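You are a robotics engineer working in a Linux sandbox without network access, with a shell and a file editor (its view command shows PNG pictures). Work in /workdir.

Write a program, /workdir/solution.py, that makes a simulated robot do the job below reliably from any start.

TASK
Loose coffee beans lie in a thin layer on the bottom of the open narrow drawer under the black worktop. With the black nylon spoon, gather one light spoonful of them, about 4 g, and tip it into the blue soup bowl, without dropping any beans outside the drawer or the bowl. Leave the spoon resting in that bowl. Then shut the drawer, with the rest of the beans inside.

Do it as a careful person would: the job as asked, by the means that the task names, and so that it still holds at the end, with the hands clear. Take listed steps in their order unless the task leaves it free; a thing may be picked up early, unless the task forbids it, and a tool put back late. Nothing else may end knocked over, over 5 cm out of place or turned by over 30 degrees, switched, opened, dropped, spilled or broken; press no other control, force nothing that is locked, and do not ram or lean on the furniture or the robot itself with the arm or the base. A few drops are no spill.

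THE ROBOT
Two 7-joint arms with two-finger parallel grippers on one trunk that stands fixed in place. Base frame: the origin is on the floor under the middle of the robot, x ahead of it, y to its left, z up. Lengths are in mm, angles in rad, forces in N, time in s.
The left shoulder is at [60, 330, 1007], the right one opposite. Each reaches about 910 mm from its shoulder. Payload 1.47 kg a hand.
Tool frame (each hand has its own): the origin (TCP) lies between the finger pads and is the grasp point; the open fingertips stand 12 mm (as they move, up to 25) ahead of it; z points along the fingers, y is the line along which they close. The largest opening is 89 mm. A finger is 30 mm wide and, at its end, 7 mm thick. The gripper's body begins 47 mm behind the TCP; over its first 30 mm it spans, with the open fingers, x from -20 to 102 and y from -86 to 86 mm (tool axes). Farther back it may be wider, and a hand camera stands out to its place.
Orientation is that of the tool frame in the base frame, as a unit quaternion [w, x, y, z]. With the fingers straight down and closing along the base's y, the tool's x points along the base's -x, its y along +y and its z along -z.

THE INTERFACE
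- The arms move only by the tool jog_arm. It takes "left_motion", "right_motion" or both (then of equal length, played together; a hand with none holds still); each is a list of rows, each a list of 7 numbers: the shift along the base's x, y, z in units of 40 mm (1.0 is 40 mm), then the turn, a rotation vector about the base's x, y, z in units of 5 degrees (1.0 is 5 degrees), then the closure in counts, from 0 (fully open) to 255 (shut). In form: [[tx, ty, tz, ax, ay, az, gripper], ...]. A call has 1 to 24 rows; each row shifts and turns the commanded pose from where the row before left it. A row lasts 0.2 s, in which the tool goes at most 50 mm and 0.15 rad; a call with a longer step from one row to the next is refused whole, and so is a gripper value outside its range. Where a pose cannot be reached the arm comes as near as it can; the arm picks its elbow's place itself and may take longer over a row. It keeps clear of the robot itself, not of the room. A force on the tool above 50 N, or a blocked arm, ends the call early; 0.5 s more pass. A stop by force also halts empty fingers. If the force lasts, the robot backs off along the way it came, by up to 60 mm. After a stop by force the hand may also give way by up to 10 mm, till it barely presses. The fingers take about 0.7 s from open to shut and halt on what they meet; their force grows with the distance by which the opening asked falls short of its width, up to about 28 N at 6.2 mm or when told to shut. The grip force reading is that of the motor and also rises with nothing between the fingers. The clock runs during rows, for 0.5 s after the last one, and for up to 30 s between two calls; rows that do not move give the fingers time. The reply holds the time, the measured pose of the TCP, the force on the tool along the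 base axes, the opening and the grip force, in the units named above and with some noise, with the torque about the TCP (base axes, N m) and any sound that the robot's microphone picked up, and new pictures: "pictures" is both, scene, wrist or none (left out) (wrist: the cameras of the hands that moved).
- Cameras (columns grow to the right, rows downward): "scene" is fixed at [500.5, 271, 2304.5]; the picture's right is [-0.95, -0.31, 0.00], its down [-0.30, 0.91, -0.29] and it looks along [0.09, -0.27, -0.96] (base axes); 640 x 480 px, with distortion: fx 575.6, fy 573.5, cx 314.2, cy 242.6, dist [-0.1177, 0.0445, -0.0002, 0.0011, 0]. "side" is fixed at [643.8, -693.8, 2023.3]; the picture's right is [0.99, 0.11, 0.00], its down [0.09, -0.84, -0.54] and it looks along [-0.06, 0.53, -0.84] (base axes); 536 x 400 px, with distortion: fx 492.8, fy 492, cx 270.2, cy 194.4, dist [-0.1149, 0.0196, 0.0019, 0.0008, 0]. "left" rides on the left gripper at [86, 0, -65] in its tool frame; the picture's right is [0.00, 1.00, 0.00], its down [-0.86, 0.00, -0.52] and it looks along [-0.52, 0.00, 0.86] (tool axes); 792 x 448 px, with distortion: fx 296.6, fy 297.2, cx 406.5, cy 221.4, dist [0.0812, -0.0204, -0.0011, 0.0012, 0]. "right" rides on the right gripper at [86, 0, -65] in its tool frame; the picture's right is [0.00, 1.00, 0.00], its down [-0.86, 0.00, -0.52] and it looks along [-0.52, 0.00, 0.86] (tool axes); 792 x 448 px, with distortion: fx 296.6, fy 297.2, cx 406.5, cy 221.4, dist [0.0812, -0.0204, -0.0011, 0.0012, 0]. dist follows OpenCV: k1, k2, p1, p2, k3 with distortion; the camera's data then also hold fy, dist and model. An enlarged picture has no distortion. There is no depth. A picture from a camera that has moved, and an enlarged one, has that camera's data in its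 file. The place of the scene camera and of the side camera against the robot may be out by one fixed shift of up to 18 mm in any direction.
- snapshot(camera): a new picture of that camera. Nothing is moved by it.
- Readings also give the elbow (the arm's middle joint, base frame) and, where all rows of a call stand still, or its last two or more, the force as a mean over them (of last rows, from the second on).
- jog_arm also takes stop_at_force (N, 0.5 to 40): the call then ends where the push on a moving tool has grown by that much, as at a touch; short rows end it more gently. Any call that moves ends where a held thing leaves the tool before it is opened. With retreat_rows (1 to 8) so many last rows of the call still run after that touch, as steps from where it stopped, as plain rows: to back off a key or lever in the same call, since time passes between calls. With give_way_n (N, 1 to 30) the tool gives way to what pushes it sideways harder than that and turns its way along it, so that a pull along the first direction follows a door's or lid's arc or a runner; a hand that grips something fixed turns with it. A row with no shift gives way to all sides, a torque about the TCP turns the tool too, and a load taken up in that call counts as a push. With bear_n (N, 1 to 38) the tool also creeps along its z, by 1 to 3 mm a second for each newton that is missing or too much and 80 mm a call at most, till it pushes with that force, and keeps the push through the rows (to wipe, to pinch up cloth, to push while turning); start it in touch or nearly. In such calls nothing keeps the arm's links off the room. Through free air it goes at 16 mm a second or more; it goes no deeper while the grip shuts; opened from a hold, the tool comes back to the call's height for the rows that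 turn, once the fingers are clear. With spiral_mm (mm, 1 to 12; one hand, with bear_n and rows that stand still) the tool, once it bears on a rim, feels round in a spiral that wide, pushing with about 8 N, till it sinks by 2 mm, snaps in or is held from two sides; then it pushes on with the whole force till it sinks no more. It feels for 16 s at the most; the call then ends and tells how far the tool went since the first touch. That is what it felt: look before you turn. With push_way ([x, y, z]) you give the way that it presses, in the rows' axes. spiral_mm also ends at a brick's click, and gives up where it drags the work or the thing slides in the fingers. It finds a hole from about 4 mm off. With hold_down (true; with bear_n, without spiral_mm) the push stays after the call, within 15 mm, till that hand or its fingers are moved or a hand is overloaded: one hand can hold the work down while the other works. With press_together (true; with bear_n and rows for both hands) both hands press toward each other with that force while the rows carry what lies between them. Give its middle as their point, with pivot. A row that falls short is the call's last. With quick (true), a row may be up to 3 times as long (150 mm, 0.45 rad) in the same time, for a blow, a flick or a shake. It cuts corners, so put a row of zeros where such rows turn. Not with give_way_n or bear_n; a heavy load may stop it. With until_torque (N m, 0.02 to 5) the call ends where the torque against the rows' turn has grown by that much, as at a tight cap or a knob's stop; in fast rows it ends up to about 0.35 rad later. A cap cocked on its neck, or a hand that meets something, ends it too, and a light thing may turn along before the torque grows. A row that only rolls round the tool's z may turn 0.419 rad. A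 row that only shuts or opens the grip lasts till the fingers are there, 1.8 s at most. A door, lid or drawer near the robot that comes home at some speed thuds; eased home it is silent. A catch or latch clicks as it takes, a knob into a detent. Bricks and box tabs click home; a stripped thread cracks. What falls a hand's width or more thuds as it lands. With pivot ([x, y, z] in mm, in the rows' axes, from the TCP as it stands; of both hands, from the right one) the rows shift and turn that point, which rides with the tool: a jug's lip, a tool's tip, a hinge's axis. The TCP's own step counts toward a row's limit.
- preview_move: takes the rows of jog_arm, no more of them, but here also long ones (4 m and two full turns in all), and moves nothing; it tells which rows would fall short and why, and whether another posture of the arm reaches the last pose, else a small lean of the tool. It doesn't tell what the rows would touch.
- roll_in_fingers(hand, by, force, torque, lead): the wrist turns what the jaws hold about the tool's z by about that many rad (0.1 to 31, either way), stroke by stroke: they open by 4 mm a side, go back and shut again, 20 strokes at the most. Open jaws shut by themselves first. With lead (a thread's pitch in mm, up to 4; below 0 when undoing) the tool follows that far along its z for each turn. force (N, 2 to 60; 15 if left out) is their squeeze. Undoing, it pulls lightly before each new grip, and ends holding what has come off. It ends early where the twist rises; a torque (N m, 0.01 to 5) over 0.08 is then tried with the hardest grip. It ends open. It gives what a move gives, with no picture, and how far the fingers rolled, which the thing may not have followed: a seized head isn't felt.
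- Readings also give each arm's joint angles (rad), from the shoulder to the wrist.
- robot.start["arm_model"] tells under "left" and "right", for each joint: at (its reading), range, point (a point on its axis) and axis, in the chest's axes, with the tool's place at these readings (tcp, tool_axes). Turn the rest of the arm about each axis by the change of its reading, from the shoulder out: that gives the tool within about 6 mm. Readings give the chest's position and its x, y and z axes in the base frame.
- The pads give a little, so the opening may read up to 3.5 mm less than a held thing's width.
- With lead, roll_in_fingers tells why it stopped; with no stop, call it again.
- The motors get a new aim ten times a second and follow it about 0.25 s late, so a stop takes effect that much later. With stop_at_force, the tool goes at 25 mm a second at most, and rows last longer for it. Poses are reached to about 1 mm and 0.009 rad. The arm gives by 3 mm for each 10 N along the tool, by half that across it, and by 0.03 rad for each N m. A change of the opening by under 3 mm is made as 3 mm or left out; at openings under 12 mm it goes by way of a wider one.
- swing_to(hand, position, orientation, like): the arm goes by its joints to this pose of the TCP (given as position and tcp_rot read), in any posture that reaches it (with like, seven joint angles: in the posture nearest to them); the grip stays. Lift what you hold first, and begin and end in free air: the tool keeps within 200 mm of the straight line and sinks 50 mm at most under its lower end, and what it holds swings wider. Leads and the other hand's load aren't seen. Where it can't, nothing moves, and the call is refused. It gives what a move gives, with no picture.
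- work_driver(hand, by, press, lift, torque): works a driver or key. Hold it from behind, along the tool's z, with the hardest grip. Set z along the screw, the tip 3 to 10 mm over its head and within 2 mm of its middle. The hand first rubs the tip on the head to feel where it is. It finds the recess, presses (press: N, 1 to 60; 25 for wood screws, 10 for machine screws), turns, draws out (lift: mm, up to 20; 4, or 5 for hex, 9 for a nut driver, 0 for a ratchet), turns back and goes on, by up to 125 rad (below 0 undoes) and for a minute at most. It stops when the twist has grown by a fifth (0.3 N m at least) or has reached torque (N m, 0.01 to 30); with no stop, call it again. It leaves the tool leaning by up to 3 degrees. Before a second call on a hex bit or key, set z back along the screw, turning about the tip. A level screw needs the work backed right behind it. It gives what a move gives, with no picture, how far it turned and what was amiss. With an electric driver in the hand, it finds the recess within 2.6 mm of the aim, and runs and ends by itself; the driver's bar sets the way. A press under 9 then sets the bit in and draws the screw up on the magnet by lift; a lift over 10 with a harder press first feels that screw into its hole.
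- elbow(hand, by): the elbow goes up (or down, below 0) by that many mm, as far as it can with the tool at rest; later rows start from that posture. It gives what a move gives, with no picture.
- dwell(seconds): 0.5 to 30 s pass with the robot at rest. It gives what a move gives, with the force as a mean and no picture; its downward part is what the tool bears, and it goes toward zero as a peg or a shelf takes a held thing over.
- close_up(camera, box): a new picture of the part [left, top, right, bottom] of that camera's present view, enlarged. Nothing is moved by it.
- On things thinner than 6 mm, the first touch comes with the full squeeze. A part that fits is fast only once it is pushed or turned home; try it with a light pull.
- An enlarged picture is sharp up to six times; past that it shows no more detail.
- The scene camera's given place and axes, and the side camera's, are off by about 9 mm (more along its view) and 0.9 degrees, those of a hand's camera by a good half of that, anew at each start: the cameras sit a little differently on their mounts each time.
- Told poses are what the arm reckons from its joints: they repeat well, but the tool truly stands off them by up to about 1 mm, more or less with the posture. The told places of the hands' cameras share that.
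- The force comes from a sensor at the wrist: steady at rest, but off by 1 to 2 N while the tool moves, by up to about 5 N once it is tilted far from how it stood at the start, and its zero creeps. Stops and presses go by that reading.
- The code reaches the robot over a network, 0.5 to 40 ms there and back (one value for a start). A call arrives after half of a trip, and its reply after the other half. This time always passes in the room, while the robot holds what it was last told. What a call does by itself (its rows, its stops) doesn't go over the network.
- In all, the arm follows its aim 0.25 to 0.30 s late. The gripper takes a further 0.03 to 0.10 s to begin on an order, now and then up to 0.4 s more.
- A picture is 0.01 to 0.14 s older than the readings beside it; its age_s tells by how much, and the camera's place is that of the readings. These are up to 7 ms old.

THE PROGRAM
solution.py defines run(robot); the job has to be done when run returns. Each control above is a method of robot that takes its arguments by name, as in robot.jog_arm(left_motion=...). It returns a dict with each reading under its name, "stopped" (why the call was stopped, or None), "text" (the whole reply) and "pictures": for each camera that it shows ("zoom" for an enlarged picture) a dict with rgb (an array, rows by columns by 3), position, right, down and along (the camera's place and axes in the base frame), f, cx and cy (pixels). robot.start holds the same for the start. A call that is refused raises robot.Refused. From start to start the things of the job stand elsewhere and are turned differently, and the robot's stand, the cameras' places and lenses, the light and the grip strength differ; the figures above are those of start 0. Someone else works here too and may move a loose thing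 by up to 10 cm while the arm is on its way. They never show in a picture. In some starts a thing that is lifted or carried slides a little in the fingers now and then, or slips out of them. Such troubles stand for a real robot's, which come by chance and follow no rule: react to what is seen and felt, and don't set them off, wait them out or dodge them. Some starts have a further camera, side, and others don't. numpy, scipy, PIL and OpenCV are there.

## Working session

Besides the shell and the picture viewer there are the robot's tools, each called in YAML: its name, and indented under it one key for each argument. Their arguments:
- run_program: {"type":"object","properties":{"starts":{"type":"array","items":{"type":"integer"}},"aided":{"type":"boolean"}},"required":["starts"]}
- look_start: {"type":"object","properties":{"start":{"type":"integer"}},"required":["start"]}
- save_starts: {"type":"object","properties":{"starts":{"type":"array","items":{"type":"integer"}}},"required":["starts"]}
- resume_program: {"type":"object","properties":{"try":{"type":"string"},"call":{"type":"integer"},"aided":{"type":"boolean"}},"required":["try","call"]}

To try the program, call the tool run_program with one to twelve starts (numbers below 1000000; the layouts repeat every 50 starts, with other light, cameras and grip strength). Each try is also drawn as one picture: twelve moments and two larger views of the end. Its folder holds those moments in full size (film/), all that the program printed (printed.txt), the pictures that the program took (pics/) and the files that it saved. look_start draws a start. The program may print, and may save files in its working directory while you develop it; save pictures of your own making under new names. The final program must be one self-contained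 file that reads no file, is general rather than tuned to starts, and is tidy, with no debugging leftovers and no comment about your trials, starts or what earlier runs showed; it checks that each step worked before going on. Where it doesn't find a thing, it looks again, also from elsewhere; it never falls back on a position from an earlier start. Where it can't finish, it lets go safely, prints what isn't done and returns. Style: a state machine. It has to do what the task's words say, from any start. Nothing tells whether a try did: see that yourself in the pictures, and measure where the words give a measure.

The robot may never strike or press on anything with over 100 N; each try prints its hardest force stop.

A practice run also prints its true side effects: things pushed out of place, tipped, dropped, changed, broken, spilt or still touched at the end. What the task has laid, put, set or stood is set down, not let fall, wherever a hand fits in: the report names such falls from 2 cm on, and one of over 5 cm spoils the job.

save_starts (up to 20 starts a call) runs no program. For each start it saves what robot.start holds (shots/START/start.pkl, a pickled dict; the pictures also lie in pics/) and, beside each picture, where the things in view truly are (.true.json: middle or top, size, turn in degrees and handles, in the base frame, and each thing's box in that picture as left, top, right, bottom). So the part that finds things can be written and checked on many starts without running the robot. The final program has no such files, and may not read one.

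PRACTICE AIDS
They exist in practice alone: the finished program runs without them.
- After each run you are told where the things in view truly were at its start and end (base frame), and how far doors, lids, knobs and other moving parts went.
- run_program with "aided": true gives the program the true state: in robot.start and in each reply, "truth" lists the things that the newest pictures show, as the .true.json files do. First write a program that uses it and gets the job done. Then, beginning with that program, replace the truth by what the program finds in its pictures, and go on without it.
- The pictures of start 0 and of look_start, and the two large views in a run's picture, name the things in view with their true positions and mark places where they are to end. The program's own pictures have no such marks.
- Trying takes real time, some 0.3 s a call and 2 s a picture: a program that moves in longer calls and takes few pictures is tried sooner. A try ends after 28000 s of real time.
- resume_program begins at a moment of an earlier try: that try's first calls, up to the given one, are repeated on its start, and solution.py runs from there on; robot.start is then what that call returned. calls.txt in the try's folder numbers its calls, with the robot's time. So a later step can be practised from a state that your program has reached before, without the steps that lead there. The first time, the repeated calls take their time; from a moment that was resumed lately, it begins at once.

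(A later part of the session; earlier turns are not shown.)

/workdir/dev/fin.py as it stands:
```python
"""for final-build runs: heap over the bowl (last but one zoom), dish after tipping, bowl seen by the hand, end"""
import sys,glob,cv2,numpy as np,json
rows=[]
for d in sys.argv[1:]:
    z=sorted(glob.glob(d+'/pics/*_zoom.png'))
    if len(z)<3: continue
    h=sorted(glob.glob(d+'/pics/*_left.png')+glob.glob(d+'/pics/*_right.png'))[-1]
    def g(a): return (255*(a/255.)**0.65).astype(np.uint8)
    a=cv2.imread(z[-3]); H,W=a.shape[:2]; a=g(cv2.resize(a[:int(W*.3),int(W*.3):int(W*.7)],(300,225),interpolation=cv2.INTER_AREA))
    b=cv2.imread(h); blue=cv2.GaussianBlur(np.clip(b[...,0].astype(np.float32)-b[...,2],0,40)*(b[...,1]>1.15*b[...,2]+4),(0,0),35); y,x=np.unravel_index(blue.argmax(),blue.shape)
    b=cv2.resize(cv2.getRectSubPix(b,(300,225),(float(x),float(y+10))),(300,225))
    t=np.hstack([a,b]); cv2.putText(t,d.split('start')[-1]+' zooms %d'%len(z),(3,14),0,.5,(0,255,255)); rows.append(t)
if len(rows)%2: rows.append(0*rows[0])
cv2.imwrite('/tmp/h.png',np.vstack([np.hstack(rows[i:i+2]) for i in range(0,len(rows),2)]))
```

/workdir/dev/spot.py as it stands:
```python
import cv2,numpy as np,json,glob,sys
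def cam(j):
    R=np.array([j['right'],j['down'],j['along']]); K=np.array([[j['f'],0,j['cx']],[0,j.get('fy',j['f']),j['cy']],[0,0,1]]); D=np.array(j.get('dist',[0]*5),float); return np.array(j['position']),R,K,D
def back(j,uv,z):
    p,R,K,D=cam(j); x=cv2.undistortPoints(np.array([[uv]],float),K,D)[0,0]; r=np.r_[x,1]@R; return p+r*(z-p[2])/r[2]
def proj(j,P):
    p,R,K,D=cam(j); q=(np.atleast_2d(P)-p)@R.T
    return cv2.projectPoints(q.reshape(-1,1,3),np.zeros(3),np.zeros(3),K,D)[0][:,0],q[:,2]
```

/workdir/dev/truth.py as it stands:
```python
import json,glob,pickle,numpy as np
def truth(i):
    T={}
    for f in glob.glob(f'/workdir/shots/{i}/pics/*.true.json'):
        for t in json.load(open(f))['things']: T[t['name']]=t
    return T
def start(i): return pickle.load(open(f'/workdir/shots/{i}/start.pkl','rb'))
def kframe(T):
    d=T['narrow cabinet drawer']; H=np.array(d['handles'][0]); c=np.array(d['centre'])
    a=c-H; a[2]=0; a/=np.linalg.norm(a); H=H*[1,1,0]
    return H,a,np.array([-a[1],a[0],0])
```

View /tmp/a.png

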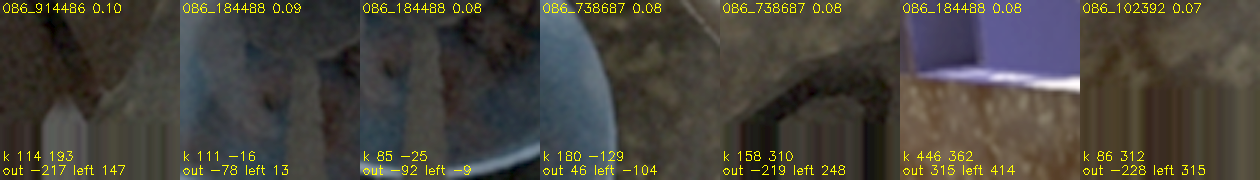

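View /tmp/h.png

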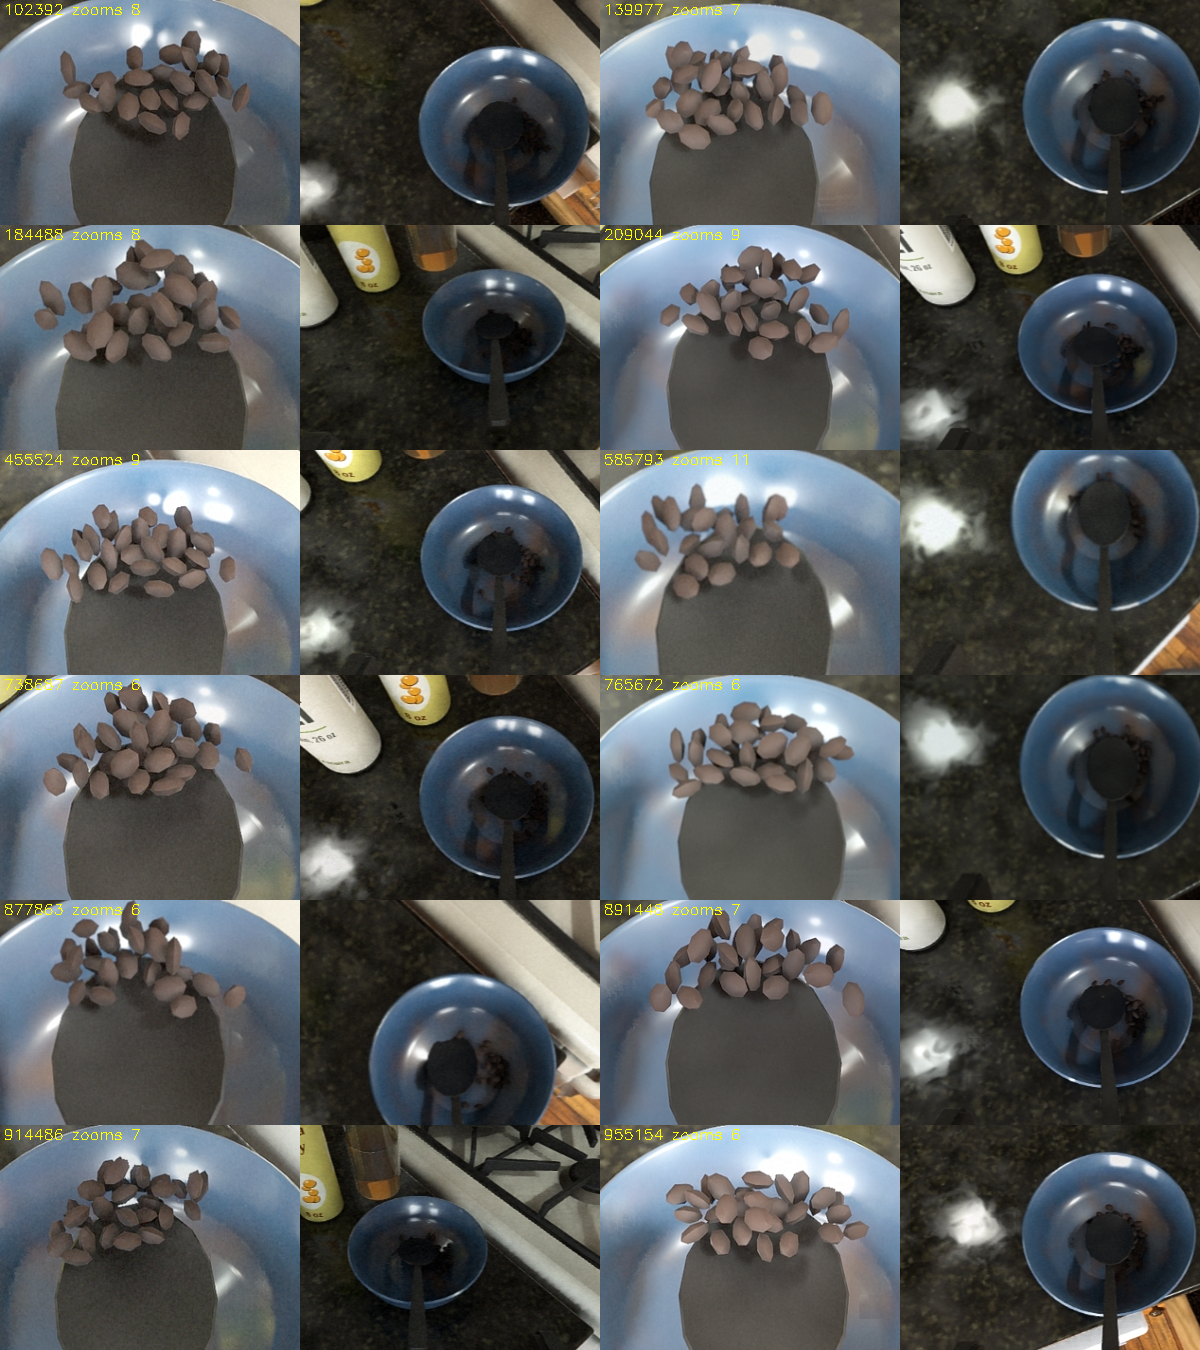

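run_program:
  starts: [672033,964364,879921,416028,369090,948269,783758,669684,236652,639653,30973,67510]

```text
start 672033: the program ran to its end; ended at 162 s after 80 calls; force stops 0; side effects: none; picture: runs/087_start672033/film.png
truly, at the start (base frame, mm): nylon spoon middle [748.0, 316.0, 919.0], turned -30.0 degrees; narrow cabinet drawer middle [429.0, -169.0, 767.0], slid to 420.0 (shut 0.0, open 430.0); soup bowl middle [732.0, -138.0, 943.0], turned 52.0 degrees
truly, at the end (base frame, mm): nylon spoon middle [692.0, -110.0, 964.0], turned -126.0 degrees; narrow cabinet drawer middle [848.0, -209.0, 767.0], slid to -0.0 (shut 0.0, open 430.0); soup bowl middle [732.0, -138.0, 943.0], turned 52.0 degrees; dishwasher start button middle [623.0, 24.0, 805.0], slid to -0.0 (shut 0.0, open 2.0); dishwasher cycle button middle [629.0, 87.0, 812.0], slid to -0.0 (shut 0.0, open 2.0); front left burner knob middle [552.0, -522.0, 842.0], turned to 0.0 degrees (shut 0.0, open 200.0); sign slider middle [637.0, 227.0, 599.0], slid to -0.0 (shut 0.0, open 88.0)
truly, parts that move: narrow cabinet drawer slides from 0 (shut) to 430 (open) mm: 420 at the start, -0 to 420 on the way, -0 at the end; dishwasher cycle button slides from 0 (shut) to 2 (open) mm: -0 at the start, -0 to -0 on the way, -0 at the end; dishwasher dry button slides from 0 (shut) to 2 (open) mm: -0 at the start, -0 to -0 on the way, -0 at the end; dishwasher start button slides from 0 (shut) to 2 (open) mm: -0 at the start, -0 to -0 on the way, -0 at the end; front left burner knob turns from 0 (shut) to 200 (open) degrees: 0 at the start, 0 to 0 on the way, 0 at the end; sign slider slides from 0 (shut) to 88 (open) mm: -0 at the start, -0 to -0 on the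 way, -0 at the end; back left burner knob turns from 0 (shut) to 200 (open) degrees: 0 at the start, 0 to 0 on the way, 0 at the end; narrow cabinet door turns from 0 (shut) to 100 (open) degrees: 0 at the start, 0 to 0 on the way, 0 at the end

start 964364: the program ran to its end; ended at 268 s after 124 calls; force stops 0; side effects: none; picture: runs/087_start964364/film.png
truly, at the start (base frame, mm): nylon spoon middle [821.0, 264.0, 919.0], turned 179.0 degrees; narrow cabinet drawer middle [391.0, -155.0, 767.0], slid to 420.0 (shut 0.0, open 430.0); soup bowl middle [792.0, -58.0, 943.0], turned -54.0 degrees
truly, at the end (base frame, mm): nylon spoon middle [747.0, -37.0, 964.0], turned -117.0 degrees; narrow cabinet drawer middle [810.0, -184.0, 767.0], slid to -0.0 (shut 0.0, open 430.0); soup bowl middle [792.0, -58.0, 943.0], turned -54.0 degrees; dishwasher start button middle [580.0, 43.0, 805.0], slid to -0.0 (shut 0.0, open 2.0); front left burner knob middle [522.0, -504.0, 842.0], turned to 0.0 degrees (shut 0.0, open 200.0); sign slider middle [588.0, 247.0, 599.0], slid to -0.0 (shut 0.0, open 88.0)
truly, parts that move: narrow cabinet drawer slides from 0 (shut) to 430 (open) mm: 420 at the start, -0 to 420 on the way, -0 at the end; dishwasher cycle button slides from 0 (shut) to 2 (open) mm: -0 at the start, -0 to -0 on the way, -0 at the end; dishwasher start button slides from 0 (shut) to 2 (open) mm: -0 at the start, -0 to -0 on the way, -0 at the end; dishwasher dry button slides from 0 (shut) to 2 (open) mm: -0 at the start, -0 to -0 on the way, -0 at the end; front left burner knob turns from 0 (shut) to 200 (open) degrees: 0 at the start, 0 to 0 on the way, 0 at the end; foil box lid turns from 0 (shut) to 130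 (open) degrees: 58 at the start, 58 to 58 on the way, 58 at the end; sign slider slides from 0 (shut) to 88 (open) mm: -0 at the start, -0 to -0 on the way, -0 at the end; back left burner knob turns from 0 (shut) to 200 (open) degrees: 0 at the start, 0 to 0 on the way, 0 at the end

start 879921: the program ran to its end; ended at 216 s after 106 calls; force stops 0; side effects: none; picture: runs/087_start879921/film.png
truly, at the start (base frame, mm): nylon spoon middle [738.0, 243.0, 919.0], turned 38.0 degrees; narrow cabinet drawer middle [410.0, -240.0, 767.0], slid to 420.0 (shut 0.0, open 430.0); soup bowl middle [810.0, -73.0, 943.0], turned 177.0 degrees
truly, at the end (base frame, mm): nylon spoon middle [766.0, -51.0, 964.0], turned -114.0 degrees; narrow cabinet drawer middle [829.0, -210.0, 767.0], slid to -0.0 (shut 0.0, open 430.0); soup bowl middle [810.0, -73.0, 943.0], turned 177.0 degrees; front left burner knob middle [589.0, -567.0, 842.0], turned to 0.0 degrees (shut 0.0, open 200.0); sign slider middle [548.0, 185.0, 599.0], slid to -0.0 (shut 0.0, open 88.0)
truly, parts that move: narrow cabinet drawer slides from 0 (shut) to 430 (open) mm: 420 at the start, -0 to 420 on the way, -0 at the end; dishwasher cycle button slides from 0 (shut) to 2 (open) mm: -0 at the start, -0 to -0 on the way, -0 at the end; dishwasher dry button slides from 0 (shut) to 2 (open) mm: -0 at the start, -0 to -0 on the way, -0 at the end; dishwasher start button slides from 0 (shut) to 2 (open) mm: -0 at the start, -0 to -0 on the way, -0 at the end; front left burner knob turns from 0 (shut) to 200 (open) degrees: 0 at the start, 0 to 0 on the way, 0 at the end; foil box lid turns from 0 (shut) to 130 (open) degrees: 58 at the start, 58 to 58 on the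 way, 58 at the end; sign slider slides from 0 (shut) to 88 (open) mm: -0 at the start, -0 to -0 on the way, -0 at the end; back left burner knob turns from 0 (shut) to 200 (open) degrees: 0 at the start, 0 to 0 on the way, 0 at the end

start 416028: the program ran to its end; ended at 195 s after 100 calls; force stops 0; side effects: none; picture: runs/087_start416028/film.png
truly, at the start (base frame, mm): nylon spoon middle [748.0, 231.0, 919.0], turned 161.0 degrees; narrow cabinet drawer middle [393.0, -223.0, 767.0], slid to 420.0 (shut 0.0, open 430.0); soup bowl middle [740.0, -83.0, 943.0], turned 172.0 degrees
truly, at the end (base frame, mm): nylon spoon middle [700.0, -60.0, 962.0], turned -116.0 degrees; narrow cabinet drawer middle [813.0, -244.0, 767.0], slid to -0.0 (shut 0.0, open 430.0); soup bowl middle [740.0, -83.0, 943.0], turned 172.0 degrees; dishwasher start button middle [578.0, -22.0, 805.0], slid to -0.0 (shut 0.0, open 2.0); dishwasher cycle button middle [581.0, 42.0, 812.0], slid to -0.0 (shut 0.0, open 2.0); front left burner knob middle [532.0, -570.0, 842.0], turned to 0.0 degrees (shut 0.0, open 200.0); sign slider middle [582.0, 182.0, 599.0], slid to -0.0 (shut 0.0, open 88.0)
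truly, parts that move: narrow cabinet drawer slides from 0 (shut) to 430 (open) mm: 420 at the start, -0 to 420 on the way, -0 at the end; dishwasher cycle button slides from 0 (shut) to 2 (open) mm: -0 at the start, -0 to -0 on the way, -0 at the end; dishwasher dry button slides from 0 (shut) to 2 (open) mm: -0 at the start, -0 to -0 on the way, -0 at the end; dishwasher start button slides from 0 (shut) to 2 (open) mm: -0 at the start, -0 to -0 on the way, -0 at the end; front left burner knob turns from 0 (shut) to 200 (open) degrees: 0 at the start, 0 to 0 on the way, 0 at the end; sign slider slides from 0 (shut) to 88 (open) mm: -0 at the start, -0 to -0 on the way, -0 at the end; back left burner knob turns from 0 (shut) to 200 (open) degrees: 0 at the start, 0 to 0 on the way, 0 at the end; narrow cabinet door turns from 0 (shut) to 100 (open) degrees: 0 at the start, 0 to 0 on the way, 0 at the end

start 369090: the program ran to its end; ended at 261 s after 124 calls; force stops 0; side effects: none; picture: runs/087_start369090/film.png
truly, at the start (base frame, mm): nylon spoon middle [342.0, 747.0, 919.0], turned 147.0 degrees; narrow cabinet drawer middle [424.0, 113.0, 767.0], slid to 420.0 (shut 0.0, open 430.0); soup bowl middle [568.0, 428.0, 943.0], turned -8.0 degrees
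truly, at the end (base frame, mm): nylon spoon middle [524.0, 417.0, 964.0], turned -81.0 degrees; narrow cabinet drawer middle [755.0, 372.0, 767.0], slid to -0.0 (shut 0.0, open 430.0); soup bowl middle [568.0, 428.0, 943.0], turned -8.0 degrees; dishwasher start button middle [432.0, 387.0, 805.0], slid to -0.0 (shut 0.0, open 2.0); dishwasher cycle button middle [392.0, 437.0, 812.0], slid to -0.0 (shut 0.0, open 2.0); front left burner knob middle [755.0, -59.0, 842.0], turned to 0.0 degrees (shut 0.0, open 200.0); sign slider middle [302.0, 544.0, 599.0], slid to -0.0 (shut 0.0, open 88.0)
truly, parts that move: narrow cabinet drawer slides from 0 (shut) to 430 (open) mm: 420 at the start, -0 to 420 on the way, -0 at the end; dishwasher cycle button slides from 0 (shut) to 2 (open) mm: -0 at the start, -0 to -0 on the way, -0 at the end; dishwasher dry button slides from 0 (shut) to 2 (open) mm: -0 at the start, -0 to -0 on the way, -0 at the end; dishwasher start button slides from 0 (shut) to 2 (open) mm: -0 at the start, -0 to -0 on the way, -0 at the end; front left burner knob turns from 0 (shut) to 200 (open) degrees: 0 at the start, 0 to 0 on the way, 0 at the end; foil box lid turns from 0 (shut) to 130 (open) degrees: 58 at the start, 58 to 58 on the way, 58 at the end; sign slider slides from 0 (shut) to 88 (open) mm: -0 at the start, -0 to -0 on the way, -0 at the end; back left burner knob turns from 0 (shut) to 200 (open) degrees: 0 at the start, 0 to 0 on the way, 0 at the end

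start 948269: the program ran to its end; ended at 195 s after 101 calls; force stops 0; side effects: none; picture: runs/087_start948269/film.png
truly, at the start (base frame, mm): nylon spoon middle [696.0, 6.0, 919.0], turned 151.0 degrees; narrow cabinet drawer middle [388.0, -190.0, 767.0], slid to 420.0 (shut 0.0, open 430.0); soup bowl middle [707.0, -136.0, 943.0], turned -43.0 degrees
truly, at the end (base frame, mm): nylon spoon middle [670.0, -103.0, 963.0], turned -122.0 degrees; narrow cabinet drawer middle [808.0, -186.0, 767.0], slid to -0.0 (shut 0.0, open 430.0); soup bowl middle [707.0, -136.0, 943.0], turned -43.0 degrees; dishwasher start button middle [561.0, 22.0, 805.0], slid to -0.0 (shut 0.0, open 2.0); dishwasher dry button middle [560.0, 56.0, 805.0], slid to -0.0 (shut 0.0, open 2.0); dishwasher cycle button middle [560.0, 86.0, 812.0], slid to -0.0 (shut 0.0, open 2.0); front left burner knob middle [546.0, -528.0, 842.0], turned to 0.0 degrees (shut 0.0, open 200.0); sign slider middle [553.0, 226.0, 599.0], slid to -0.0 (shut 0.0, open 88.0)
truly, parts that move: narrow cabinet drawer slides from 0 (shut) to 430 (open) mm: 420 at the start, -0 to 420 on the way, -0 at the end; dishwasher start button slides from 0 (shut) to 2 (open) mm: -0 at the start, -0 to -0 on the way, -0 at the end; dishwasher dry button slides from 0 (shut) to 2 (open) mm: -0 at the start, -0 to -0 on the way, -0 at the end; dishwasher cycle button slides from 0 (shut) to 2 (open) mm: -0 at the start, -0 to -0 on the way, -0 at the end; front left burner knob turns from 0 (shut) to 200 (open) degrees: 0 at the start, 0 to 0 on the way, 0 at the end; foil box lid turns from 0 (shut) to 130 (open) degrees: 58 at the start, 58 to 58 on the way, 58 at the end; sign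 slider slides from 0 (shut) to 88 (open) mm: -0 at the start, -0 to -0 on the way, -0 at the end; back left burner knob turns from 0 (shut) to 200 (open) degrees: 0 at the start, 0 to 0 on the way, 0 at the end

start 783758: the program ran to its end; ended at 195 s after 99 calls; force stops 0; side effects: none; picture: runs/087_start783758/film.png
truly, at the start (base frame, mm): nylon spoon middle [723.0, 231.0, 919.0], turned -14.0 degrees; narrow cabinet drawer middle [441.0, -47.0, 767.0], slid to 420.0 (shut 0.0, open 430.0); soup bowl middle [832.0, -55.0, 943.0], turned -117.0 degrees
truly, at the end (base frame, mm): nylon spoon middle [789.0, -33.0, 963.0], turned -117.0 degrees; narrow cabinet drawer middle [859.0, -94.0, 767.0], slid to -0.0 (shut 0.0, open 430.0); soup bowl middle [832.0, -55.0, 943.0], turned -117.0 degrees; dishwasher start button middle [639.0, 143.0, 805.0], slid to -0.0 (shut 0.0, open 2.0); dishwasher dry button middle [642.0, 176.0, 805.0], slid to -0.0 (shut 0.0, open 2.0); dishwasher cycle button middle [646.0, 206.0, 812.0], slid to -0.0 (shut 0.0, open 2.0); front left burner knob middle [558.0, -402.0, 842.0], turned to 0.0 degrees (shut 0.0, open 200.0); sign slider middle [656.0, 346.0, 599.0], slid to -0.0 (shut 0.0, open 88.0)
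truly, parts that move: narrow cabinet drawer slides from 0 (shut) to 430 (open) mm: 420 at the start, -0 to 420 on the way, -0 at the end; dishwasher cycle button slides from 0 (shut) to 2 (open) mm: -0 at the start, -0 to -0 on the way, -0 at the end; dishwasher dry button slides from 0 (shut) to 2 (open) mm: -0 at the start, -0 to -0 on the way, -0 at the end; dishwasher start button slides from 0 (shut) to 2 (open) mm: -0 at the start, -0 to -0 on the way, -0 at the end; front left burner knob turns from 0 (shut) to 200 (open) degrees: 0 at the start, 0 to 0 on the way, 0 at the end; foil box lid turns from 0 (shut) to 130 (open) degrees: 58 at the start, 58 to 58 on the way, 58 at the end; sign slider slides from 0 (shut) to 88 (open) mm: -0 at the start, -0 to -0 on the way, -0 at the end; back left burner knob turns from 0 (shut) to 200 (open) degrees: 0 at the start, 0 to 0 on the way, 0 at the end

start 669684: the program ran to its end; ended at 250 s after 129 calls; force stops 0; side effects: none; picture: runs/087_start669684/film.png
truly, at the start (base frame, mm): nylon spoon middle [781.0, 290.0, 919.0], turned 149.0 degrees; narrow cabinet drawer middle [410.0, -173.0, 767.0], slid to 420.0 (shut 0.0, open 430.0); soup bowl middle [785.0, -126.0, 943.0], turned 46.0 degrees
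truly, at the end (base frame, mm): nylon spoon middle [746.0, -99.0, 964.0], turned -121.0 degrees; narrow cabinet drawer middle [830.0, -199.0, 767.0], slid to -0.0 (shut 0.0, open 430.0); soup bowl middle [785.0, -126.0, 943.0], turned 46.0 degrees; front left burner knob middle [544.0, -521.0, 842.0], turned to 0.0 degrees (shut 0.0, open 200.0); sign slider middle [605.0, 230.0, 599.0], slid to -0.0 (shut 0.0, open 88.0)
truly, parts that move: narrow cabinet drawer slides from 0 (shut) to 430 (open) mm: 420 at the start, -0 to 420 on the way, -0 at the end; front left burner knob turns from 0 (shut) to 200 (open) degrees: 0 at the start, 0 to 0 on the way, 0 at the end; dishwasher cycle button slides from 0 (shut) to 2 (open) mm: -0 at the start, -0 to -0 on the way, -0 at the end; dishwasher dry button slides from 0 (shut) to 2 (open) mm: -0 at the start, -0 to -0 on the way, -0 at the end; dishwasher start button slides from 0 (shut) to 2 (open) mm: -0 at the start, -0 to -0 on the way, -0 at the end; sign slider slides from 0 (shut) to 88 (open) mm: -0 at the start, -0 to -0 on the way, -0 at the end; foil box lid turns from 0 (shut) to 130 (open) degrees: 58 at the start, 58 to 58 on the way, 58 at the end; back left burner knob turns from 0 (shut) to 200 (open) degrees: 0 at the start, 0 to 0 on the way, 0 at the end

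start 236652: the program ran to its end; ended at 217 s after 108 calls; force stops 0; side effects: none; picture: runs/087_start236652/film.png
truly, at the start (base frame, mm): nylon spoon middle [850.0, 223.0, 919.0], turned 86.0 degrees; narrow cabinet drawer middle [446.0, -170.0, 767.0], slid to 420.0 (shut 0.0, open 430.0); soup bowl middle [792.0, -134.0, 943.0], turned -87.0 degrees
truly, at the end (base frame, mm): nylon spoon middle [751.0, -111.0, 962.0], turned -122.0 degrees; narrow cabinet drawer middle [864.0, -130.0, 767.0], slid to -0.0 (shut 0.0, open 430.0); soup bowl middle [792.0, -134.0, 943.0], turned -87.0 degrees; dishwasher start button middle [600.0, 56.0, 805.0], slid to -0.0 (shut 0.0, open 2.0); dishwasher cycle button middle [594.0, 120.0, 812.0], slid to -0.0 (shut 0.0, open 2.0); front left burner knob middle [634.0, -493.0, 842.0], turned to 0.0 degrees (shut 0.0, open 200.0); sign slider middle [574.0, 258.0, 599.0], slid to -0.0 (shut 0.0, open 88.0)
truly, parts that move: narrow cabinet drawer slides from 0 (shut) to 430 (open) mm: 420 at the start, -0 to 420 on the way, -0 at the end; dishwasher cycle button slides from 0 (shut) to 2 (open) mm: -0 at the start, -0 to -0 on the way, -0 at the end; dishwasher dry button slides from 0 (shut) to 2 (open) mm: -0 at the start, -0 to -0 on the way, -0 at the end; dishwasher start button slides from 0 (shut) to 2 (open) mm: -0 at the start, -0 to -0 on the way, -0 at the end; front left burner knob turns from 0 (shut) to 200 (open) degrees: 0 at the start, 0 to 0 on the way, 0 at the end; foil box lid turns from 0 (shut) to 130 (open) degrees: 58 at the start, 58 to 58 on the way, 58 at the end; sign slider slides from 0 (shut) to 88 (open) mm: -0 at the start, -0 to -0 on the way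, -0 at the end; back left burner knob turns from 0 (shut) to 200 (open) degrees: 0 at the start, 0 to 0 on the way, 0 at the end

start 639653: the program ran to its end; ended at 200 s after 94 calls; force stops 0; side effects: none; picture: runs/087_start639653/film.png
truly, at the start (base frame, mm): nylon spoon middle [841.0, 386.0, 919.0], turned -139.0 degrees; narrow cabinet drawer middle [424.0, -128.0, 767.0], slid to 420.0 (shut 0.0, open 430.0); soup bowl middle [790.0, 36.0, 943.0], turned 101.0 degrees
truly, at the end (base frame, mm): nylon spoon middle [738.0, 58.0, 966.0], turned -109.0 degrees; narrow cabinet drawer middle [844.0, -111.0, 767.0], slid to -0.0 (shut 0.0, open 430.0); soup bowl middle [790.0, 36.0, 943.0], turned 101.0 degrees; dishwasher start button middle [590.0, 89.0, 805.0], slid to -0.0 (shut 0.0, open 2.0); dishwasher cycle button middle [588.0, 153.0, 812.0], slid to -0.0 (shut 0.0, open 2.0); front left burner knob middle [593.0, -461.0, 842.0], turned to 0.0 degrees (shut 0.0, open 200.0); sign slider middle [576.0, 293.0, 599.0], slid to -0.0 (shut 0.0, open 88.0)
truly, parts that move: narrow cabinet drawer slides from 0 (shut) to 430 (open) mm: 420 at the start, -0 to 420 on the way, -0 at the end; dishwasher cycle button slides from 0 (shut) to 2 (open) mm: -0 at the start, -0 to -0 on the way, -0 at the end; dishwasher dry button slides from 0 (shut) to 2 (open) mm: -0 at the start, -0 to -0 on the way, -0 at the end; dishwasher start button slides from 0 (shut) to 2 (open) mm: -0 at the start, -0 to -0 on the way, -0 at the end; front left burner knob turns from 0 (shut) to 200 (open) degrees: 0 at the start, 0 to 0 on the way, 0 at the end; foil box lid turns from 0 (shut) to 130 (open) degrees: 58 at the start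, 58 to 58 on the way, 58 at the end; sign slider slides from 0 (shut) to 88 (open) mm: -0 at the start, -0 to -0 on the way, -0 at the end; back left burner knob turns from 0 (shut) to 200 (open) degrees: 0 at the start, 0 to 0 on the way, 0 at the end

start 30973: the program ran to its end; ended at 250 s after 115 calls; force stops 0; side effects: none; picture: runs/087_start30973/film.png
truly, at the start (base frame, mm): nylon spoon middle [739.0, 104.0, 919.0], turned -143.0 degrees; narrow cabinet drawer middle [448.0, -155.0, 767.0], slid to 420.0 (shut 0.0, open 430.0); soup bowl middle [769.0, -117.0, 943.0], turned -108.0 degrees
truly, at the end (base frame, mm): nylon spoon middle [730.0, -90.0, 962.0], turned -126.0 degrees; narrow cabinet drawer middle [866.0, -110.0, 767.0], slid to -0.0 (shut 0.0, open 430.0); soup bowl middle [769.0, -117.0, 943.0], turned -108.0 degrees; dishwasher start button middle [599.0, 73.0, 805.0], slid to -0.0 (shut 0.0, open 2.0); dishwasher cycle button middle [592.0, 137.0, 812.0], slid to -0.0 (shut 0.0, open 2.0); front left burner knob middle [639.0, -476.0, 842.0], turned to 0.0 degrees (shut 0.0, open 200.0); sign slider middle [571.0, 275.0, 599.0], slid to -0.0 (shut 0.0, open 88.0)
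truly, parts that move: narrow cabinet drawer slides from 0 (shut) to 430 (open) mm: 420 at the start, -0 to 420 on the way, -0 at the end; dishwasher start button slides from 0 (shut) to 2 (open) mm: -0 at the start, -0 to -0 on the way, -0 at the end; dishwasher dry button slides from 0 (shut) to 2 (open) mm: -0 at the start, -0 to -0 on the way, -0 at the end; dishwasher cycle button slides from 0 (shut) to 2 (open) mm: -0 at the start, -0 to -0 on the way, -0 at the end; front left burner knob turns from 0 (shut) to 200 (open) degrees: 0 at the start, 0 to 0 on the way, 0 at the end; foil box lid turns from 0 (shut) to 130 (open) degrees: 58 at the start, 58 to 58 on the way, 58 at the end; sign slider slides from 0 (shut) to 88 (open) mm: -0 at the start, -0 to -0 on the way, -0 at the end; back left burner knob turns from 0 (shut) to 200 (open) degrees: 0 at the start, 0 to 0 on the way, 0 at the end

start 67510: the program ran to its end; ended at 180 s after 88 calls; force stops 0; side effects: none; picture: runs/087_start67510/film.png
truly, at the start (base frame, mm): nylon spoon middle [758.0, 251.0, 919.0], turned -162.0 degrees; narrow cabinet drawer middle [387.0, -221.0, 767.0], slid to 420.0 (shut 0.0, open 430.0); soup bowl middle [649.0, -282.0, 943.0], turned 2.0 degrees
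truly, at the end (base frame, mm): nylon spoon middle [617.0, -248.0, 962.0], turned -133.0 degrees; narrow cabinet drawer middle [806.0, -252.0, 767.0], slid to -0.0 (shut 0.0, open 430.0); soup bowl middle [649.0, -282.0, 943.0], turned 2.0 degrees; dishwasher start button middle [577.0, -24.0, 805.0], slid to -0.0 (shut 0.0, open 2.0); dishwasher dry button middle [579.0, 10.0, 805.0], slid to -0.0 (shut 0.0, open 2.0); dishwasher cycle button middle [582.0, 40.0, 812.0], slid to -0.0 (shut 0.0, open 2.0); front left burner knob middle [517.0, -571.0, 842.0], turned to 0.0 degrees (shut 0.0, open 200.0); sign slider middle [586.0, 180.0, 599.0], slid to -0.0 (shut 0.0, open 88.0)
truly, parts that move: narrow cabinet drawer slides from 0 (shut) to 430 (open) mm: 420 at the start, -0 to 420 on the way, -0 at the end; dishwasher start button slides from 0 (shut) to 2 (open) mm: -0 at the start, -0 to -0 on the way, -0 at the end; dishwasher cycle button slides from 0 (shut) to 2 (open) mm: -0 at the start, -0 to -0 on the way, -0 at the end; dishwasher dry button slides from 0 (shut) to 2 (open) mm: -0 at the start, -0 to -0 on the way, -0 at the end; front left burner knob turns from 0 (shut) to 200 (open) degrees: 0 at the start, 0 to 0 on the way, 0 at the end; sign slider slides from 0 (shut) to 88 (open) mm: -0 at the start, -0 to -0 on the way, -0 at the end; back left burner knob turns from 0 (shut) to 200 (open) degrees: 0 at the start, 0 to 0 on the way, 0 at the end; narrow cabinet door turns from 0 (shut) to 100 (open) degrees: 0 at the start, 0 to 0 on the way, 0 at the end
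```

```bash
cd /workdir && cat > dev/chk.sh <<'E'
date; tail runs/$1*/printed.txt | grep -v '^$' | grep -B1 -v '==>' ; python3 dev/stray.py runs/$1*; python3 dev/fin.py runs/$1*; python3 -c "
import cv2,numpy as np; a=cv2.imread('/tmp/a.png')[:180]; h=cv2.imread('/tmp/h.png'); a=cv2.resize(a,(1200,171)); cv2.imwrite('/tmp/h.png',np.vstack([a,h]))"
E
sh dev/chk.sh 087
```

```text
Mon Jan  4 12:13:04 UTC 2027
12 runs
```

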